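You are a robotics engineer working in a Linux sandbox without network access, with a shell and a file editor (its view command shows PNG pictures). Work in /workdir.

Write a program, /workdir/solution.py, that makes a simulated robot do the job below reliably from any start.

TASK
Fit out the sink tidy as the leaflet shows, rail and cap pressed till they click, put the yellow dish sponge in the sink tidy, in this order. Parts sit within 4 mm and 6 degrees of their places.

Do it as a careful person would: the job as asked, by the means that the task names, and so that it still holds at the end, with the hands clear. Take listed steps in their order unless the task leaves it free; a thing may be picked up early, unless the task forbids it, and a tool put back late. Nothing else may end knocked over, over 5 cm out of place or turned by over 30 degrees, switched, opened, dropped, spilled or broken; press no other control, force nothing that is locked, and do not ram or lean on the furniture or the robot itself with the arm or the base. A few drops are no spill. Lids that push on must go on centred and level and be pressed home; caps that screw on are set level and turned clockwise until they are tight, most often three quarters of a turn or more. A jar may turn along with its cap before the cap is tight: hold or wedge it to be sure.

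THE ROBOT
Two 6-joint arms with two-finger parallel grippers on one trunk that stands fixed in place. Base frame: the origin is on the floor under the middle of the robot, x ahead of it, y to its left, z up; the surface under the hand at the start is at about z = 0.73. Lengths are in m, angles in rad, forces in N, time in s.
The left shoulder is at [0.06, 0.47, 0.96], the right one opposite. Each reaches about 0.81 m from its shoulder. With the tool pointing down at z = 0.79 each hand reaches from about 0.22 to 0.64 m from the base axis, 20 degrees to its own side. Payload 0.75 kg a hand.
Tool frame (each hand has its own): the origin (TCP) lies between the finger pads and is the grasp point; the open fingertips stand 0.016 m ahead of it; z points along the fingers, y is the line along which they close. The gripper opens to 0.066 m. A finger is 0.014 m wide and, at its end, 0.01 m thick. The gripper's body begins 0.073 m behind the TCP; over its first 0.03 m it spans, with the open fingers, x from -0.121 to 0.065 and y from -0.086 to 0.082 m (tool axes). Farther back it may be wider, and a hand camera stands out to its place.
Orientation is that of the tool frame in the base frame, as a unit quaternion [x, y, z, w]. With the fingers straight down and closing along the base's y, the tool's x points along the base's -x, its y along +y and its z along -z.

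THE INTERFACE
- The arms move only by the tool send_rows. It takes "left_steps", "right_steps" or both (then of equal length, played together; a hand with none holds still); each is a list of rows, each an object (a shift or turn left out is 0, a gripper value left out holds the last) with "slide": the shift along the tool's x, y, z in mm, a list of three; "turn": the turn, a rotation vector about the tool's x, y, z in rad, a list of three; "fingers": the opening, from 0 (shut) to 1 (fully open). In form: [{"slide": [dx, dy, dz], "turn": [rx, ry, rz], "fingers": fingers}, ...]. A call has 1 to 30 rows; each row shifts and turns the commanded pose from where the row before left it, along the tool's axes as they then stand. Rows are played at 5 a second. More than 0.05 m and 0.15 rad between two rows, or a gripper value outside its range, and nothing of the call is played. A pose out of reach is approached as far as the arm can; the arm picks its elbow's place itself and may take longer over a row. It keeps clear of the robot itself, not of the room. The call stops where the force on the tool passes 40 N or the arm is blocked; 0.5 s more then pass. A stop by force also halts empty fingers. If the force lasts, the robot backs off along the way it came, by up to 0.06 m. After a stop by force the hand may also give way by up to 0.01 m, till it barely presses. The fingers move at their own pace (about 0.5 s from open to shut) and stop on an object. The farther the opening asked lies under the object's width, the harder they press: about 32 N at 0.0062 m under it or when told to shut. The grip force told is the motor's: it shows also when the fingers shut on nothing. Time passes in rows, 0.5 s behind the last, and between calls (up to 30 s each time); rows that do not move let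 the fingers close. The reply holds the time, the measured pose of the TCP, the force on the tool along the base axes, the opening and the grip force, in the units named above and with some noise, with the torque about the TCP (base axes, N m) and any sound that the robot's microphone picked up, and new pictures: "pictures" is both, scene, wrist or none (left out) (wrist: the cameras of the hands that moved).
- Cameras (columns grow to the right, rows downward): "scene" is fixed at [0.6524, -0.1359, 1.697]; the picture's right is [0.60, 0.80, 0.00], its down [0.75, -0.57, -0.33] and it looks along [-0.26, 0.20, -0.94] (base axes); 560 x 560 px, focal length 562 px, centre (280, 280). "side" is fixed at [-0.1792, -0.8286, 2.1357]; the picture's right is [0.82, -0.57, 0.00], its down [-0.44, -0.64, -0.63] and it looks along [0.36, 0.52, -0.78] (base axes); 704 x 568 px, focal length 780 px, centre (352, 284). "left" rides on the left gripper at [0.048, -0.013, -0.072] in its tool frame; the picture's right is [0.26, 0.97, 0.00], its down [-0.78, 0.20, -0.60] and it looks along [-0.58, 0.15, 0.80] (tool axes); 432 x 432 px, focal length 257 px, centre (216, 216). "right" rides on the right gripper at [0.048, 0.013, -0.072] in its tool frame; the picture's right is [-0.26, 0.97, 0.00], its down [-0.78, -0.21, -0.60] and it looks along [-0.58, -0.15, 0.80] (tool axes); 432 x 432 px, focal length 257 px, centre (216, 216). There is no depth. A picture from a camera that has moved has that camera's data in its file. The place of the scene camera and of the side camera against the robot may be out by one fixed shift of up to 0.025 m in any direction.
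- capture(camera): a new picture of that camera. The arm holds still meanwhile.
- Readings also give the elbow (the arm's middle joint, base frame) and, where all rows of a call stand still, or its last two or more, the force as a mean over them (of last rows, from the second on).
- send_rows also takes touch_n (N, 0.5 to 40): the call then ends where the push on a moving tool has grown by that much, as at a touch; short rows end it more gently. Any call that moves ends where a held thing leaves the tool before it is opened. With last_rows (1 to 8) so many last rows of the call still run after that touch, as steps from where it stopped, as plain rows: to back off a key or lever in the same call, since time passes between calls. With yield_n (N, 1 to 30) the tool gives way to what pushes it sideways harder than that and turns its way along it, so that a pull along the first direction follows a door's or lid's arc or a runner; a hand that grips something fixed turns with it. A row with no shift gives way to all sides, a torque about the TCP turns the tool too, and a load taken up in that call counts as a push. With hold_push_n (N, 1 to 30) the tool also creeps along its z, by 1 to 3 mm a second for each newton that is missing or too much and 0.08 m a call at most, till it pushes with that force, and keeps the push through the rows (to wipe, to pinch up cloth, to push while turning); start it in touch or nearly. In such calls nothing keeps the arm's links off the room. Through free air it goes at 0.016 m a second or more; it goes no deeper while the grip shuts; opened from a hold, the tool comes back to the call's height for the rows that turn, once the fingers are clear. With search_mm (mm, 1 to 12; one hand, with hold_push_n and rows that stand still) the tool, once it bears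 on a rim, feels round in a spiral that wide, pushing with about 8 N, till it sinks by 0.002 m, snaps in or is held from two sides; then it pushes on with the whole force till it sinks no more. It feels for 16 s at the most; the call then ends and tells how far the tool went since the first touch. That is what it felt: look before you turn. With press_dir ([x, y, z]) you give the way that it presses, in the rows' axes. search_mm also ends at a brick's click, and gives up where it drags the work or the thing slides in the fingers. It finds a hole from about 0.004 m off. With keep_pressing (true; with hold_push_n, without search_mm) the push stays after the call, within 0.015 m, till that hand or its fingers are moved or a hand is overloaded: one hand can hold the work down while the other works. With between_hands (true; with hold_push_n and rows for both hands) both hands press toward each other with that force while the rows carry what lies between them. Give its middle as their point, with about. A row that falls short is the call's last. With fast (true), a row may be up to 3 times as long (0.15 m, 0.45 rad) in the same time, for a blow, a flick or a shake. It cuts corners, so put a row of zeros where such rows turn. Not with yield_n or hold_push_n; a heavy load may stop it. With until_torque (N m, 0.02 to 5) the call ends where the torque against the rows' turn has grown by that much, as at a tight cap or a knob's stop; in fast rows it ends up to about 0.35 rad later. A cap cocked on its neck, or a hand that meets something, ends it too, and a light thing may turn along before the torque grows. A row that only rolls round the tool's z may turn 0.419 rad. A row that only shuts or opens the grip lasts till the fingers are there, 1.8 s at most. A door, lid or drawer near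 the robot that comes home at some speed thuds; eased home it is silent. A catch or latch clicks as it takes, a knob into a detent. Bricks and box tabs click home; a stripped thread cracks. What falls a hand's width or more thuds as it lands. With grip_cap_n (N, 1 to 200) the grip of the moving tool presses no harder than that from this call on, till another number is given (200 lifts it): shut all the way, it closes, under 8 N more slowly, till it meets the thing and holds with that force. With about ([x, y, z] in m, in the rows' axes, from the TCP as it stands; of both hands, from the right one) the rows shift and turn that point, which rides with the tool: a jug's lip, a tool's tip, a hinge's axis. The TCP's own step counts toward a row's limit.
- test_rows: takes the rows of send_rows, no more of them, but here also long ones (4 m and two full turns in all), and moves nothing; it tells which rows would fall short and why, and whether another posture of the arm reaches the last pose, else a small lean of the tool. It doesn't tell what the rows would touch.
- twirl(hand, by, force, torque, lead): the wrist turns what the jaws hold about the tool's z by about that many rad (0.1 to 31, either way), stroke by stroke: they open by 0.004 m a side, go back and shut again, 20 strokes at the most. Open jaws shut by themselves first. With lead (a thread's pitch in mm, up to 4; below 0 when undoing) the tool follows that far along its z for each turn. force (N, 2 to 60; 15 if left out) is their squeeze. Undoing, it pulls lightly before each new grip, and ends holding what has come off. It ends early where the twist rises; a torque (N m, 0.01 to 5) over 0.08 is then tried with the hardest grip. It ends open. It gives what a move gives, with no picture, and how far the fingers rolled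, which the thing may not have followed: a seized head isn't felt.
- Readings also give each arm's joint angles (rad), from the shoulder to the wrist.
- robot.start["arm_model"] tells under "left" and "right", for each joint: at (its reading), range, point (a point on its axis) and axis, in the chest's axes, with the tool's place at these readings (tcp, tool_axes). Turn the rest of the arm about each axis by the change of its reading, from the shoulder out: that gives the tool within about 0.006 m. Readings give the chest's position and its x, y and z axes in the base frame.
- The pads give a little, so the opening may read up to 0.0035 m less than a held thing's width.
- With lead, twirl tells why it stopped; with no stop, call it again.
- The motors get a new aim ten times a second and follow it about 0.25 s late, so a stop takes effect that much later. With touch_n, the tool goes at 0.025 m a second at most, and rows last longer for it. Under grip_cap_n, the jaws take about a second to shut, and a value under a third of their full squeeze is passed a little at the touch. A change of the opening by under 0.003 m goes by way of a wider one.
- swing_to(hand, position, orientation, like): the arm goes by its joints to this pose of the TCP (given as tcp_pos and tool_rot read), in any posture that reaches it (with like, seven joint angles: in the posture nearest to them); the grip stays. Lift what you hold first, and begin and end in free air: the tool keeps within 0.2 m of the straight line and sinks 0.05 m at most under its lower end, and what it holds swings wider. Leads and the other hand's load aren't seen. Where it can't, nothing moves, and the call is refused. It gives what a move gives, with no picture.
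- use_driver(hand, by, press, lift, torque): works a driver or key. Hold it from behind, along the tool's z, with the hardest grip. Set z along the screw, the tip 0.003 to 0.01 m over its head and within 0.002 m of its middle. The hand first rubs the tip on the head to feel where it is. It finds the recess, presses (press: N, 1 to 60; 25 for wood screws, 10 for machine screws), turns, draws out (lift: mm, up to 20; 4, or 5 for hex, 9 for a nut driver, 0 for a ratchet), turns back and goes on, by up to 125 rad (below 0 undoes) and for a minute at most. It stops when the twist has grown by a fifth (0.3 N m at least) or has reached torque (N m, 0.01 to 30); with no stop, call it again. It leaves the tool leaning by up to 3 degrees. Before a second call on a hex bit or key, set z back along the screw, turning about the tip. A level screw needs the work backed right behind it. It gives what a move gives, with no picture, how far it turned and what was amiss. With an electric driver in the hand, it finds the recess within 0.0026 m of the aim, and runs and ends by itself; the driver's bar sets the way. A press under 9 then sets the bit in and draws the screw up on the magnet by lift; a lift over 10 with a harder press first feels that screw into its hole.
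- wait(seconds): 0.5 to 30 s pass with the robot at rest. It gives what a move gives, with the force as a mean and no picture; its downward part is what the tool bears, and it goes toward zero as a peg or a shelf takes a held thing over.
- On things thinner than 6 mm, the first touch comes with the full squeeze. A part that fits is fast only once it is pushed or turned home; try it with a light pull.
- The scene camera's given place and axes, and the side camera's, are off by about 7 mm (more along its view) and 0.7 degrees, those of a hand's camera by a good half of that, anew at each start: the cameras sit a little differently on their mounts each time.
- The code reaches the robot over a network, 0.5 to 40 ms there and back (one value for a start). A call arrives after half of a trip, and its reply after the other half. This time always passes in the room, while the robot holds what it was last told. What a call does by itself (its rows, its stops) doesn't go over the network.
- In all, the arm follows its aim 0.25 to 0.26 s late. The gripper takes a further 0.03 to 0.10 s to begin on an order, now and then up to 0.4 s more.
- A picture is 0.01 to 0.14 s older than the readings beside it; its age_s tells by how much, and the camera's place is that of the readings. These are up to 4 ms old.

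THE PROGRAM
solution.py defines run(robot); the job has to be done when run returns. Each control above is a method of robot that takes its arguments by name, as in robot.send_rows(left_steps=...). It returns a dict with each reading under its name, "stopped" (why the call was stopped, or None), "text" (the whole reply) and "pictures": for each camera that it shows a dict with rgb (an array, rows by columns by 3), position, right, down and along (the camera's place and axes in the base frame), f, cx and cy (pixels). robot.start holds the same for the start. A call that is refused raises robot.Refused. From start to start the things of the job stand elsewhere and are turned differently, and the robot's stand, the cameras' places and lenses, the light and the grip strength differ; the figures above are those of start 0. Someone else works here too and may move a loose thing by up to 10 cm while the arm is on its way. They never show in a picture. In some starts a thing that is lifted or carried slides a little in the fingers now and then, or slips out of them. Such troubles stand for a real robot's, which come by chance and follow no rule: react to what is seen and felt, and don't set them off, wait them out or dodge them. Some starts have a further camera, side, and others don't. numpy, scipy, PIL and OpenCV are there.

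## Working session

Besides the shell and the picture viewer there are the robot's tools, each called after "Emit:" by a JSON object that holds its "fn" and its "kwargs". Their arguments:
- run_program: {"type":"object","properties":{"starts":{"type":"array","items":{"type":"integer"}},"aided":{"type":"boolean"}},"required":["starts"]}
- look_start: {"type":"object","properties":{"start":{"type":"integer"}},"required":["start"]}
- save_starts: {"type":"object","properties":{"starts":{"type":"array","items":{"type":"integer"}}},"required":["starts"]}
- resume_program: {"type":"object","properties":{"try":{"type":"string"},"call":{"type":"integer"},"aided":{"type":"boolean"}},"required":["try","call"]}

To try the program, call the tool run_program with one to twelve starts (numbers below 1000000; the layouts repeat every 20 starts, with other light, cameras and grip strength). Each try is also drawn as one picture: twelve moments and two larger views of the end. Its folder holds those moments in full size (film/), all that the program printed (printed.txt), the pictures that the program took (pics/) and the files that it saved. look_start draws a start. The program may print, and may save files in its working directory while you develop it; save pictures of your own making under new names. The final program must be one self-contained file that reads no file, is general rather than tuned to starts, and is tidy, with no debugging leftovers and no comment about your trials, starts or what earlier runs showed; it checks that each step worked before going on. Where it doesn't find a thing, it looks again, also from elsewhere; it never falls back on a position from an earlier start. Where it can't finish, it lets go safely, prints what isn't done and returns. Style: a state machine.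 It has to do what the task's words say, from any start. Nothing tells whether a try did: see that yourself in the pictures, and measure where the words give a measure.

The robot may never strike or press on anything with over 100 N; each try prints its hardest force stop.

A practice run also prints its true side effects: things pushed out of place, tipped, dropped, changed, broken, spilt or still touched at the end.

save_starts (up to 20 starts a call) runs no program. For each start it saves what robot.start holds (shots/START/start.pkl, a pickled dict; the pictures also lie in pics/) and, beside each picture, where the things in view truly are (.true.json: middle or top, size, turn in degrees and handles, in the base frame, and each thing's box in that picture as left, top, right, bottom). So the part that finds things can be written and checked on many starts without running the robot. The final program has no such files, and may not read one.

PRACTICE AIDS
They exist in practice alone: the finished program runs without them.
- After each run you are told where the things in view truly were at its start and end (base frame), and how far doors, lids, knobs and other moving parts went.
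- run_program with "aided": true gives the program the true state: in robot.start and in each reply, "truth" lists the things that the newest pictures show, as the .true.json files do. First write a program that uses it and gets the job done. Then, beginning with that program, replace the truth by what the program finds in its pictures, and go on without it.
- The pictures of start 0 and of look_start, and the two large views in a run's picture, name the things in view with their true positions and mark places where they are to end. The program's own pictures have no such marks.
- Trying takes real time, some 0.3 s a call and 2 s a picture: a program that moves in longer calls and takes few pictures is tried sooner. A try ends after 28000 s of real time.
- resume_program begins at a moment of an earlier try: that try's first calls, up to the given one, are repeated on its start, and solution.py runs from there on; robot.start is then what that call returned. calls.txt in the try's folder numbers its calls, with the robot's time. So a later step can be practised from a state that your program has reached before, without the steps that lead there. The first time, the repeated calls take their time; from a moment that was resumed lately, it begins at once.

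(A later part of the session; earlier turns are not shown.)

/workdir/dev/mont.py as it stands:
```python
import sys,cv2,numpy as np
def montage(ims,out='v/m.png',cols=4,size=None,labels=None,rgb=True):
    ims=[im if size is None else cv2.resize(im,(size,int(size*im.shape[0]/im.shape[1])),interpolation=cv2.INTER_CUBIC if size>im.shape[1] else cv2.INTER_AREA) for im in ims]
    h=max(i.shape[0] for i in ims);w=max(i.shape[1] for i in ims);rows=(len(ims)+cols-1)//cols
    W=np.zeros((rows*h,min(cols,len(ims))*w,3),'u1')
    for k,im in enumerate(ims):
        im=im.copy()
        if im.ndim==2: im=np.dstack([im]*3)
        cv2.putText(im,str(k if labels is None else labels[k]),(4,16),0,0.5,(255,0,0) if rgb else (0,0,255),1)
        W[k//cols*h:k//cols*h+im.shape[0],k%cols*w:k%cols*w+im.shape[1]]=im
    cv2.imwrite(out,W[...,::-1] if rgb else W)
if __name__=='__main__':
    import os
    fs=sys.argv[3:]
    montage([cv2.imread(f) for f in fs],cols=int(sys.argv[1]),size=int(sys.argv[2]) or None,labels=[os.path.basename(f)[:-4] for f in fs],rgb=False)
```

```bash
cd /workdir && ls . src dev runs && cat src/a_geom.py src/b_shape.py
```

```text
.:
dev
leaf.py
pics
py
runs
shots
solution.py
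src
start0
tab.py
v

dev:
ba.py
ba1.py
ba2.py
ba3.py
ba4.py
ba5.py
dim.json
err.py
err2.py
fm.py
fric.py
kin.py
kin0.py
lib0.py
models.py
mont.py
ov0.py
st.pkl
stiff.py

runs:
002_start2
003_start2
004_start2
005_start0
005_start13
005_start6
006_start13

src:
a_geom.py
b_shape.py
d_view.py
import cv2
import numpy as np
from scipy.ndimage import map_coordinates
from scipy.spatial import ConvexHull
from scipy.spatial.transform import Rotation

DEG = np.pi / 180
MM = 0.001
TABLE_Z = 0.73
UP = np.array([0.0, 0.0, 1.0])
HANDS = ("left", "right")
inv = np.linalg.inv
norm = np.linalg.norm


# ---------------------------------------------------------------- poses

def rot(v):
    return cv2.Rodrigues(np.asarray(v, float))[0]


def rotvec(T):
    return Rotation.from_matrix(T[:3, :3]).as_rotvec()


def pose(R=None, p=(0, 0, 0)):
    T = np.eye(4)
    if R is not None:
        T[:3, :3] = R
    T[:3, 3] = p
    return T


def shift(x, y=None, z=None):
    return pose(None, x if y is None else (x, y, z))


def rx(a):
    c, s = np.cos(a), np.sin(a)
    return np.array([[1, 0, 0], [0, c, -s], [0, s, c]])


def ry(a):
    c, s = np.cos(a), np.sin(a)
    return np.array([[c, 0, s], [0, 1, 0], [-s, 0, c]])


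def rz(a):
    c, s = np.cos(a), np.sin(a)
    return np.array([[c, -s, 0], [s, c, 0], [0, 0, 1]])


def on_table(x, y, yaw=0.0):
    return pose(rz(yaw), (x, y, TABLE_Z))


def yaw_of(T):
    return np.arctan2(T[1, 0], T[0, 0])


def tilt_of(T):
    return np.arccos(np.clip(T[2, 2], -1, 1))


def wrap(a, period=2 * np.pi):
    return (a + period / 2) % period - period / 2


def apply(T, points):
    return np.asarray(points, float) @ T[:3, :3].T + T[:3, 3]


def nudge(T, d):
    """T shifted by d[:3] and turned by d[3:] about its own origin, in base axes."""
    return pose(rot(d[3:]) @ T[:3, :3], T[:3, 3] + d[:3])


def gap(A, B):
    """The nudge that takes A to B."""
    return np.r_[B[:3, 3] - A[:3, 3], rotvec(B @ inv(A))]


def tool_pose(p, yaw=0.0, pitch=0.0, roll=0.0):
    """Fingers down, turned by yaw; pitch leans them to the way the camera faces, roll sideways."""
    return pose(rz(yaw) @ ry(np.pi - pitch) @ rx(roll), p)


# ---------------------------------------------------------------- shapes

NOTHING, BLUE, ORANGE, WOOD, BLACK, YELLOW, PALE, STEEL, SLOT, RIM, HOLE, CHROME, BRISTLE, MASK = range(14)


class Shape:
    """A rigid union of convex solids, each given as (material, corner points)."""

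    def __init__(self, solids):
        self.points = np.vstack([p for _, p in solids])
        self.material = np.array([m for m, _ in solids])
        planes, first, edges, faces, owner, count = [], [], [], [], [], 0
        for k, (_, points) in enumerate(solids):
            hull = ConvexHull(points)
            first.append(sum(map(len, planes)))
            planes.append(np.unique(hull.equations.round(6), axis=0))
            for i, j in np.argwhere(hull.neighbors > np.arange(len(hull.neighbors))[:, None]):
                a, b = hull.equations[i], hull.equations[hull.neighbors[i, j]]
                if a[:3] @ b[:3] < 0.99999:
                    edges.append(np.delete(hull.simplices[i], j) + count)
                    faces.append((a, b))
                    owner.append(k)
            count += len(points)
        self.planes, self.first = np.vstack(planes), np.array(first)
        self.edges, self.faces, self.owner = np.array(edges), np.array(faces), np.array(owner)
        self.centres = np.array([np.mean(p, axis=0) for _, p in solids])
        self.middle = (self.points.min(0) + self.points.max(0)) / 2
        self.radius = norm(self.points - self.middle, axis=1).max()

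    def cast(self, origin, rays):
        """Depth and solid that each ray meets first; inf where it meets none."""
        depth, solid = np.full(len(rays), np.inf), np.zeros(len(rays), int)
        near = norm(np.cross(rays, self.middle - origin), axis=1) < self.radius * norm(rays, axis=1)
        if near.any():
            slope = self.planes[:, :3].astype("f4") @ rays[near].T.astype("f4") + np.float32(1e-12)
            t = -(self.planes @ np.r_[origin, 1]).astype("f4")[:, None] / slope
            enter = np.maximum.reduceat(np.where(slope < 0, t, -9), self.first)
            leave = np.minimum.reduceat(np.where(slope > 0, t, 9), self.first)
            enter = np.where((enter < leave) & (enter > 0), enter, np.inf)
            depth[near], solid[near] = enter.min(0), enter.argmin(0)
        return depth, solid

    def distance(self, points):
        """A lower bound of each point's distance from the shape, below zero inside."""
        return np.maximum.reduceat(self.planes[:, :3] @ points.T + self.planes[:, 3:], self.first).min(0)


def box(x0, x1, y0, y1, z0, z1):
    return MM * np.array([(x, y, z) for x in (x0, x1) for y in (y0, y1) for z in (z0, z1)], float)


def disc(r, z, x=0.0, y=0.0, n=24):
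    a = np.arange(n) * 2 * np.pi / n
    r = r * (1 + 3.3 / n ** 2)
    return MM * np.c_[x + r * np.cos(a), y + r * np.sin(a), np.full(n, z)]


def turned(profile, x=0.0, y=0.0, n=24):
    """A convex solid of revolution from (radius, height) pairs."""
    return np.vstack([disc(r, z, x, y, n) for r, z in profile])


def rounded(hx, hy, r, z, x=0.0, y=0.0):
    a = np.array([k * 90 + j * 30 for k in range(4) for j in range(4)]) * DEG
    sx, sy = np.repeat([1, -1, -1, 1], 4), np.repeat([1, 1, -1, -1], 4)
    return MM * np.c_[x + sx * (hx - r) + r * np.cos(a), y + sy * (hy - r) + r * np.sin(a), np.full(16, z)]


def rod(a, b, r, n=16):
    a, b = np.array(a, float) * MM, np.array(b, float) * MM
    u = (b - a) / norm(b - a)
    circle = disc(r, 0, n=n) @ np.array([np.cross([0, 1, 0], u), [0, 1, 0], u])
    return np.vstack([a + circle, b + circle])
```

```bash
cd /workdir && cat src/d_view.py dev/models.py dev/dim.json dev/kin.py dev/lib0.py py
```

```text
# ---------------------------------------------------------------- pictures

def ramp(x, low, high):
    return np.clip((x - low) / (high - low), 0, 1)


def looks_like(colour):
    """How well white-balanced colours fit each material, from 0 to 1."""
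    r, g, b = np.moveaxis(colour, -1, 0)
    cold = (b - r) / (b + r + 0.12)
    blue, warm = ramp(cold, 0.05, 0.13), ramp(-cold, 0.08, 0.18)
    green = (g + 0.02) / (r + 0.02)
    grey = (1 - blue) * (1 - warm)
    black = ramp(g, 0.52, 0.36) * (1 - warm) * ramp(cold, 0.16, 0.09)
    pale = grey * ramp(g, 0.3, 0.45)
    one = np.ones_like(r)
    return np.stack([one, blue, warm * ramp(green, 0.76, 0.66), warm * ramp(green, 0.58, 0.66) * ramp(green, 1.0, 0.92),
                     black, warm * ramp(green, 0.9, 0.98), pale, np.maximum(pale, 0.5 * blue), 1 - warm, blue, 1 - warm, one,
                     ramp(-cold, 0.02, 0.08), one], -1)


class View:
    """One picture, with the place of its camera as the robot gave it."""

    def __init__(self, name, picture):
        self.name = name
        self.given = pose(np.array([picture[k] for k in ("right", "down", "along")]).T, picture["position"])
        self.given[:3, :3] = rot(rotvec(self.given))
        self.T = self.given.copy()
        self.f, self.centre = picture["f"], np.array([picture["cx"], picture["cy"]]) - 0.5
        self.rgb = picture["rgb"]
        self.size = np.array(self.rgb.shape[1::-1])
        self.white = self.table_colour()

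    def table_colour(self):
        """The colour of the bare table, or failing that of the pale parts of the picture."""
        pixels = np.mgrid[0:self.size[0]:6, 0:self.size[1]:6].reshape(2, -1).T
        colours = self.rgb[pixels[:, 1], pixels[:, 0]].astype(float)
        spots = self.on_plane(pixels, TABLE_Z)
        pale = (np.ptp(colours, axis=1) < 0.26 * colours.max(1)) & (colours[:, 1] > 0.6 * np.percentile(colours[:, 1], 93))
        table = pale & (abs(spots[:, 0] - 0.48) < 0.24) & (abs(spots[:, 1]) < 0.45)
        colours = colours[table if table.sum() > 150 else pale if pale.any() else slice(None)]
        return np.median(colours[colours[:, 1] >= np.percentile(colours[:, 1], 35)], axis=0) + 1

    def project(self, points):
        local = (np.asarray(points) - self.T[:3, 3]) @ self.T[:3, :3]
        return local[..., :2] / np.maximum(local[..., 2:], 1e-3) * self.f + self.centre

    def depth(self, points):
        return (np.asarray(points) - self.T[:3, 3]) @ self.T[:3, 2]

    def rays(self, pixels):
        flat = (np.asarray(pixels, float) - self.centre) / self.f
        return np.concatenate([flat, np.ones_like(flat[..., :1])], -1) @ self.T[:3, :3].T

    def on_plane(self, pixels, z):
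        rays = self.rays(pixels)
        return self.T[:3, 3] + rays * (z - self.T[2, 3]) / np.minimum(rays[..., 2:], -1e-3)

    def inside(self, pixels, margin=0):
        return np.all((pixels >= margin) & (pixels <= self.size - 1 - margin), axis=-1)

    def sample(self, pixels):
        """White-balanced colours at the pixels."""
        return np.stack([map_coordinates(self.rgb[..., c], [pixels[..., 1], pixels[..., 0]], "f4", order=1, mode="nearest")
                         for c in range(3)], -1) / self.white

    def cast(self, scene, pixels):
        """Depth, scene entry and material seen at the pixels; scene lists (shape, pose)."""
        rays = self.rays(pixels)
        depth, which, material = np.full(len(rays), np.inf), np.full(len(rays), -1), np.zeros(len(rays), int)
        for k, (shape, T) in enumerate(scene):
            d, solid = shape.cast(apply(inv(T), self.T[:3, 3]), rays @ T[:3, :3])
            hit = d < depth
            depth[hit], which[hit], material[hit] = d[hit], k, shape.material[solid[hit]]
        return depth, which, material


class Outline:
    """Points on the visible outlines of one shape in one view, and the picture's edges that match them."""

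    def __init__(self, view, scene, k, spacing=4.0):
        shape, T = scene[k]
        facing = shape.faces @ np.r_[apply(inv(T), view.T[:3, 3]), 1] > 0
        index = np.flatnonzero((facing[:, 0] != facing[:, 1]) & (shape.material[shape.owner] != MASK))
        ends = apply(T, shape.points[shape.edges[index]])
        depth = view.depth(ends)
        index, ends = index[depth.min(1) > 0.015], ends[depth.min(1) > 0.015]
        length = np.minimum(norm(np.diff(view.project(ends), axis=1)[:, 0], axis=1), 1000)
        marks = np.arange(spacing / 2, length.sum(), spacing)
        e = np.searchsorted(np.cumsum(length), marks)
        self.edge, self.along = index[e], (np.cumsum(length)[e] - marks) / length[e]
        corners = shape.points[shape.edges[self.edge]]
        self.local = corners[:, 0] + self.along[:, None] * (corners[:, 1] - corners[:, 0])
        points = apply(T, self.local)
        self.pixel = view.project(points)
        tangent = np.diff(view.project(ends[e]), axis=1)[:, 0]
        self.normal = tangent[:, ::-1] * [1, -1] / (norm(tangent, axis=1)[:, None] + 1e-9)
        inward = view.project(points + 0.01 * (apply(T, shape.centres[shape.owner[self.edge]]) - points)) - self.pixel
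        self.normal *= np.where((inward * self.normal).sum(1) > 0, -1, 1)[:, None]
        self.inner = shape.material[shape.owner[self.edge]]
        self.keep(view.inside(self.pixel, 3))
        n, depth = len(self.edge), view.depth(apply(T, self.local))
        d, which, material = view.cast(scene, np.vstack([self.pixel + s * self.normal for s in (-0.4, 0.4, 2.0)]))
        d, which, material = d.reshape(3, n), which.reshape(3, n), material.reshape(3, n)
        self.outer = material[1]
        seen = (which[0] == k) & (material[0] == self.inner) & (d[0] > depth - 0.004) & (d[1] > depth - 0.004)
        self.keep(seen & (material[1] == material[2]) & contrasts(self.inner, self.outer))

    def keep(self, chosen):
        for key, value in vars(self).items():
            setattr(self, key, value[chosen])

    def match(self, view, reach):
        """Looks up to reach pixels to both sides of each point for an edge with the right colours."""
        steps = np.arange(-np.ceil(reach) - 2.5, np.ceil(reach) + 2.6, 0.5)
        line = self.pixel[:, None] + steps[:, None] * self.normal[:, None]
        side = (self.normal[:, ::-1] * [1, -1])[:, None]
        colour = sum(view.sample(line + s * side) for s in (-1, 0, 1)) / 3
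        n, rows = len(steps), np.arange(len(self.pixel))
        change = colour[:, 5:n - 3] - colour[:, 3:n - 5]
        light = change.mean(2)
        strength = np.sqrt(light ** 2 + 4 * ((change - light[..., None]) ** 2).mean(2))
        fits = looks_like(colour)
        inner, outer = fits[rows, :, self.inner], fits[rows, :, self.outer]
        fit = np.maximum(inner[:, :n - 8], inner[:, 1:n - 7]) * np.maximum(outer[:, 8:], outer[:, 7:-1])
        own = np.isin(self.inner, COLOURED) & (self.outer == NOTHING)
        fit[own] *= (1 - np.minimum(inner[own, 8:], inner[own, 7:-1])) * ramp(colour[own, 8:, 1], 0.2, 0.33)
        darker = np.isin(self.inner, (BLACK, SLOT, HOLE))
        fit[darker] *= light[darker] > 0
        fit[self.inner == RIM] *= light[self.inner == RIM] < 0
        peak = (strength[:, 1:-1] >= strength[:, :-2]) & (strength[:, 1:-1] > strength[:, 2:])
        quality = peak * fit[:, 1:-1] * np.sqrt(ramp(strength[:, 1:-1], 0.015, 0.2)) * view.inside(line[:, 5:-5], 2)
        best = (quality * np.exp(-0.5 * (steps[5:-5] / (0.7 * reach)) ** 2)).argmax(1)
        a, b, c = (strength[rows, best + j] for j in range(3))
        self.offset = steps[best + 5] + 0.25 * (a - c) / np.minimum(a - 2 * b + c, -1e-9) * peak[rows, best]
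        self.quality = np.where(quality[rows, best] > 0.2, quality[rows, best], 0)
        self.target = self.pixel + self.offset[:, None] * self.normal
        return self


COLOURED = (BLUE, ORANGE, WOOD, BLACK, YELLOW, BRISTLE)


def contrasts(inner, outer):
    """Whether an outline between these two materials shows in a picture."""
    alike = (inner == outer) | (outer == MASK) | ((inner == PALE) & (outer == NOTHING)) | (inner == RIM) & (outer != BLUE)
    return ~(alike | (inner == BLUE) & np.isin(outer, (RIM, HOLE)))


DIM=dict(bz=0.5,tx=128,ty=66,tz=36,tr=7,bx=125,by=63,br=5,lip=3,wall=4,dx=60,dt=1.5,dz=34,sx0=-106,sx1=44,sy=74,sr=8,sz=34,hr=4.5,hz=32.5,floor=3,
 gx=86,gy=58,gz=11,gt=1.5,s0=70,sw=1.5,sa=6,sb=48,kx0=82,kx1=93,ky=17,kz0=44,kz1=60,
 fx0=-3.5,fx1=3.5,fy0=0,fy1=1,fz=16,fX0=-14,fX1=22,fY0=1.5,fY1=16,
 rb=26,rb0=24,l0=32,l1=66,sh=78,sh1=86,sr1=22,sh2=92,sr2=14,cz=97,cr=13,nr=9,nz=107,
 capr=14,capz=18,capn=4.5,capt=27,
 br0=25,br1=20,brz=20,bh=21.5,bz1=32,bz2=42,bn=12,kz=48,kr=18,kz2=54,kz3=72,kr2=18,kr3=13,
 rl=76,rr=4,rz=115,sl=50,slr=7.5,bend=18,wx=95,wy=25,wz=40)
def tidy(d):
    g=lambda *k:[d[x] for x in k]
    tx,ty,tz,tr,bx,by,br,lip,w,dx,dt,dz=g('tx','ty','tz','tr','bx','by','br','lip','wall','dx','dt','dz')
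    lo,hi,top=rounded(bx,by,br,d['bz']),rounded(tx,ty,tr,tz-lip),rounded(tx,ty,tr,tz-1)
    il,it=rounded(bx-2.5,by-2.5,br-2.5,1.5),rounded(tx-w,ty-w,tr-w,tz)
    mid=rounded(tx-1.2,ty-1.2,tr-1.2,tz)
    S=[(BLUE,box(-bx+2,bx-2,-by+2,by-2,1.5,d['floor']))]
    for k in range(4):
        for i in ([4*k+j for j in range(4)],[4*k+3,(4*k+4)%16]):
            S.append((BLUE,np.vstack([a[i] for a in (lo,hi,top,mid,il,it)])))
    S+=[(BLUE,box(dx-dt,dx+dt,-by+1,by-1,1,dz)),(BLUE,box(dx,bx-1,-dt,dt,1,dz))]
    S+=[(RIM,box(dx-dt,dx+dt,-by+5,by-5,dz,dz+.05)),(RIM,box(dx+4,bx-5,-dt,dt,dz,dz+.05))]
    for x in g('sx0','sx1'):
        S+=[(BLUE,turned([(d['sr'],0),(d['sr'],d['sz'])],x,d['sy'],16)),(HOLE,turned([(d['hr'],d['sz']),(d['hr'],d['sz']+.05)],x,d['sy'],16))]
    return S
def grid(d):
    S=[(STEEL,box(-d['gx'],d['gx'],-d['gy'],d['gy'],d['gz']-d['gt'],d['gz']))]
    for x in np.linspace(-d['s0'],d['s0'],11):
        for s in(1,-1): S.append((SLOT,box(x-d['sw'],x+d['sw'],s*d['sa'],s*d['sb'],d['gz'],d['gz']+.05)))
    for s in(1,-1):
        x,h=s*(d['kx0']+d['kx1'])/2,(d['kx1']-d['kx0'])/2
        S.append((BLACK,np.vstack([rounded(h-e,d['ky']-e,3.5-e,z,x) for e,z in((2,d['kz0']),(0,d['kz0']+2),(0,d['kz1']-2),(2,d['kz1']))])))
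        S.append((MASK,box(s*84,s*87,-16,16,d['gz'],d['kz0'])))
    return S
def finger(d,s):
    P=[(x,s*y,d['fz']) for x in(d['fx0'],d['fx1']) for y in(d['fy0'],d['fy1'])]+[(x,s*y,-25) for x in(d['fX0'],d['fX1']) for y in(d['fY0'],d['fY1'])]
    Q=P[4:]+[(x,s*y,z) for x,z,ys in((25,-37,(5,19)),(30,-49,(6,25)),(-26,-56,(7,24)),(10,-67,(8,24))) for y in ys]
    return [(BLACK,MM*np.array(P,float)),(MASK,MM*np.array(Q,float))]
def bottle(d):
    r=d['rb']
    return [(ORANGE,turned([(d['rb0'],0),(r,3),(r,d['l0'])])),(PALE,turned([(r,d['l0']),(r,d['l1'])])),(ORANGE,turned([(r,d['l1']),(r,d['sh']),(d['sr1'],d['sh1']),(d['sr2'],d['sh2'])])),
      (ORANGE,turned([(d['cr'],d['sh2']),(d['cr'],d['cz'])],n=16)),(ORANGE,turned([(d['nr'],d['cz']),(d['nr'],d['nz']-1.2),(d['nr']-1.2,d['nz'])],n=16))]
def cap(d): return [(BLACK,turned([(d['capr'],0),(d['capr'],d['capz']-1),(d['capr']-1,d['capz'])])),(BLACK,turned([(d['capn'],d['capz']),(d['capn']-.7,d['capt'])],n=12))]
def brush(d): return [(BRISTLE,turned([(d['br0'],0),(d['br1'],d['brz'])])),(WOOD,turned([(d['bh']-2,d['brz']),(d['bh'],d['brz']+3),(d['bh'],d['bz1']),(d['bn'],d['bz2'])])),
   (WOOD,turned([(d['bn'],d['kz']),(d['kr'],d['kz2']),(d['kr2'],d['kz3']),(d['kr3'],77),(4,78)]))]
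def rail(d):
    S=[(BLACK,rod((-d['sl'],0,d['rz']),(d['sl'],0,d['rz']),d['slr']))];b=d['bend']
    for s in(1,-1):
        P=[(d['rl'],0)]+[(d['rl']-b+b*np.cos(a),d['rz']-b+b*np.sin(a)) for a in np.linspace(0,np.pi/2,4)]+[(d['sl'],d['rz'])]
        S+=[(CHROME,rod((s*p[0],0,p[1]),(s*q[0],0,q[1]),d['rr'],12)) for p,q in zip(P,P[1:])]
    return S
def block(d): return [(WOOD,box(-d['wx'],d['wx'],-d['wy'],d['wy'],0,d['wz']))]
BUILD={'tidy':tidy,'grid':grid,'f+':lambda d:finger(d,1),'f-':lambda d:finger(d,-1),'bottle':bottle,'cap':cap,'brush':brush,'rail':rail,'block':block}
{"bz": -0.10461829176644305, "tx": 127.99831315659775, "ty": 65.73523753531639, "tz": 35.083098670273685, "tr": 5.014920906694492, "bx": 124.78352477607447, "by": 62.20337747540177, "br": 4, "lip": 3, "wall": 4, "dx": 64.09035458513833, "dt": 1.8355308985167886, "dz": 34.20959790242037, "sx0": -106.274031182546, "sx1": 44.06834914326758, "sy": 73.57258979536255, "sr": 8.980348274777272, "sz": 34.34659699890383, "hr": 4.238662884246582, "hz": 32.5, "floor": 3, "gx": 89.08166232128296, "gy": 57.521638043551825, "gz": 4.767291712632418, "gt": 1.5, "s0": 70.0139066221241, "sw": 1.5076097508268935, "sa": 5.198548681471985, "sb": 48.87950486266668, "kx0": 81.26078918947381, "kx1": 92.83902564969654, "ky": 17.97906422801622, "kz0": 41.78457553906399, "kz1": 59.090330410885485, "fx0": -1.1254378631837292, "fx1": 8.764853563714263, "fy0": -0.07332840600752628, "fy1": 1.591118754560678, "fz": 15.564020892498256, "fX0": -15.29458710175483, "fX1": 17.01537232900307, "fY0": 3.7420466993824517, "fY1": 18.97944182789231, "rb": 25.720931667283974, "rb0": 23.544109944187735, "l0": 37.219880627969694, "l1": 71.62617531887355, "sh": 78.14179540789736, "sh1": 83.51097333950655, "sr1": 23.77945061030048, "sh2": 92.82891333090686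, "sr2": 14.359119139311877, "cz": 96.93221603811081, "cr": 13.755914720349354, "nr": 9.209454262655093, "nz": 106.3039590312997, "capr": 13.60715312678046, "capz": 17.60315799721676, "capn": 4.548619129402976, "capt": 26.413583669296376, "br0": 24.576331243038734, "br1": 20.76664603306557, "brz": 23.684553745220065, "bh": 22.774771900104504, "bz1": 35.798449772723096, "bz2": 43.44856926137332, "bn": 12.380839618239861, "kz": 48.771511234186434, "kr": 18.74173324671206, "kz2": 56.584106629845, "kz3": 72.07121429781964, "kr2": 18.569600766561205, "kr3": 11.588049736730616, "rl": 75.04917309246467, "rr": 3.6526070323194277, "rz": 114.59867930273779, "sl": 44.783486432177945, "slr": 7.181800389326069, "bend": 16.277719928369862, "wx": 94.54887694139912, "wy": 24.783250568325695, "wz": 39.28822581880665}import numpy as np, pickle, time, cv2
from scipy.spatial.transform import Rotation as Ro
np.set_printoptions(precision=2,suppress=True,linewidth=200)
def rot(v): return cv2.Rodrigues(np.asarray(v,float))[0]
def rotvec(R): return Ro.from_matrix(R[:3,:3]).as_rotvec()
def pose(R=None,p=(0,0,0)):
    T=np.eye(4)
    if R is not None: T[:3,:3]=R
    T[:3,3]=p; return T
inv=np.linalg.inv
def Rx(a): c,s=np.cos(a),np.sin(a);return np.array([[1,0,0],[0,c,-s],[0,s,c]])
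def Ry(a): c,s=np.cos(a),np.sin(a);return np.array([[c,0,s],[0,1,0],[-s,0,c]])
def Rz(a): c,s=np.cos(a),np.sin(a);return np.array([[c,-s,0],[s,c,0],[0,0,1]])
D=np.pi/180
def down(p,yaw=0,pitch=0,roll=0): return pose(Rz(yaw*D)@Ry(np.pi-pitch*D)@Rx(roll*D),p)
def camT(c): return pose(np.array([c['right'],c['down'],c['along']]).T,c['position'])
J=[0,1,3,4,5,6]
RC=np.array([[0,0,1],[0,1,0],[-1,0,0.]])
class Kin:
    L1=np.hypot(.3,.06);A1=np.arctan2(.06,.3);L2=.3;L3=.1997
    def __init__(s,h):
        s.S=np.array([.06,.47 if h=='left' else -.47,.96]);s.sg=np.array([-1,1,1,-1,1,-1]) if h=='left' else np.ones(6)
    def fk(s,q,jac=False):
        R0=Rz(q[0]);E=s.S+R0@Ry(q[1]+s.A1)@[0,0,s.L1];R2=R0@Ry(q[1]+q[2]-np.pi/2);W=E+R2[:,0]*s.L2
        R3=R2@Rx(q[3]);R4=R3@Ry(q[4]);R5=R4@Rx(q[5]);T=pose(R5@RC,W+R5[:,0]*s.L3)
        if not jac:return T
        A=np.array([[0,0,1],R0[:,1],R0[:,1],R2[:,0],R3[:,1],R4[:,0]]);P=np.array([s.S,s.S,E,W,W,W])
        return T,np.vstack([np.cross(A,T[:3,3]-P).T,A.T])
    def ik(s,T):
        W=T[:3,3]-T[:3,2]*s.L3-s.S;d=np.linalg.norm(W)
        if d>s.L1+s.L2-1e-4:return None
        q0=np.arctan2(W[1],W[0]);q1=np.arccos(W[2]/d)-np.arccos((s.L1**2+d*d-s.L2**2)/(2*s.L1*d))-s.A1
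        q2=np.pi-np.arccos((s.L1**2+s.L2**2-d*d)/(2*s.L1*s.L2))+s.A1
        M=(Rz(q0)@Ry(q1+q2-np.pi/2)).T@T[:3,:3]@RC.T
        q4=np.arccos(np.clip(M[0,0],-1,1));q3=np.arctan2(M[1,0],-M[2,0]);q5=np.arctan2(M[0,1],M[0,2])
        return np.array([q0,q1,q2,q3,q4,q5])
    def ok(s,T):
        q=s.ik(T)
        return q is not None and q[1]<1.17 and 0.45<q[2]<3 and abs(q[3])<1.9 and .25<q[4]<2.1 and abs(q[5])<2.95
    def read(s,r,h): return np.array(r[h+'_joint angles'])[J]*s.sg
def meas(r,h): return pose(Ro.from_quat(r[h+'_tool_rot']).as_matrix(),r[h+'_tcp_pos'])
class Bot:
    def __init__(s,robot):
        s.r=robot;s.last=robot.start;s.log=[('start',robot.start,None,None)]
        s.cmd={h:meas(s.last,h) for h in('left','right')};s.kin={h:Kin(h) for h in s.cmd}
    def rec(s,tag,r,h=None):
        if 'time_s' in r: s.last=r
        s.log.append((tag,r,{h:s.cmd[h].copy() for h in s.cmd},h));return r
    def swing(s,h,T):
        r=s.r.swing_to(hand=h,position=list(T[:3,3]),orientation=list(Ro.from_matrix(T[:3,:3]).as_quat()));s.cmd[h]=T.copy();return s.rec('swing',r,h)
    def go(s,h,Ts,step=0.03,fingers=None,hold=0,tag='go',**kw):
        rows=[];A=s.cmd[h];k=s.kin[h]
        if not isinstance(Ts,list):Ts=[Ts]
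        for T in Ts:
            if not k.ok(T): print('unreachable',T[:3,3],k.ik(T));return None
            qa,qb=k.ik(A),k.ik(T)
            n=max(1,int(np.ceil(max(np.linalg.norm(T[:3,3]-A[:3,3])/step,1.3*np.linalg.norm(rotvec(inv(A)@T))/0.14,abs(qa-qb).max()/.14))))
            for i in range(n):
                B=k.fk(qa+(qb-qa)*(i+1)/n);d=inv(A)@B
                rows.append({'slide':list(d[:3,3]*1000),'turn':list(rotvec(d))});A=B
        rows+=[{'slide':[0,0,0]} for i in range(hold)]
        if fingers is not None: rows[0]['fingers']=fingers
        s.cmd[h]=A.copy()
        while rows:
            r=s.r.send_rows(**{h+'_steps':rows[:30]},**(kw if len(rows)<=30 else {}));rows=rows[30:]
        return s.rec(tag,r,h)
    def save(s,n='log.pkl'): pickle.dump(s.log,open(n,'wb'))
import sys,pickle,json,glob,os,time
sys.path.insert(0,'/workdir/dev')
for f in('src/a_geom.py','src/b_shape.py','src/d_view.py','dev/models.py'): exec(open('/workdir/'+f).read())
from mont import montage
from kin import Kin,meas
np.set_printoptions(precision=2,suppress=True,linewidth=200)
if os.path.exists('/workdir/dev/dim.json'): DIM.update(json.load(open('/workdir/dev/dim.json')))
def truth(s):
    T={}
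    for f in glob.glob(f'/workdir/shots/{s%20}/pics/*.true.json'):
        for t in json.load(open(f))['things']:
            if 'centre' in t and 'yaw' in t: T[t['name']]=on_table(*t['centre'][:2],t['yaw']*DEG)
    return dict(tidy=T['sink tidy']@shift(0,-.008,0),grid=T['drain grid'],bottle=T['soap bottle'],cap=T['soap cap'],brush=T['pot brush'],rail=T['cloth rail']@shift(0,0,.008),block=T['cloth rail'])
def draw(v,outs,z=2,gam=.7):
    im=cv2.resize(np.uint8(255*(v.rgb/255.)**gam),None,fx=z,fy=z,interpolation=cv2.INTER_CUBIC)
    for o in outs:
        for p,q,w in zip(o.pixel,o.target,o.quality):
            P=lambda p:tuple(np.int32(((p+.5)*z-.5)*8))
            if w>0: cv2.line(im,P(p),P(q),(255,255,0),1,cv2.LINE_AA,3)
            cv2.circle(im,P(p),6,(0,255,0) if w>0 else (255,0,0),-1,cv2.LINE_AA,3)
    return im
#!/bin/bash
export MALLOC_MMAP_THRESHOLD_=1000000000 MALLOC_TRIM_THRESHOLD_=2000000000 OPENBLAS_NUM_THREADS=1 PYTHONPATH=/workdir/dev:$PYTHONPATH
exec python3 "$@"
```

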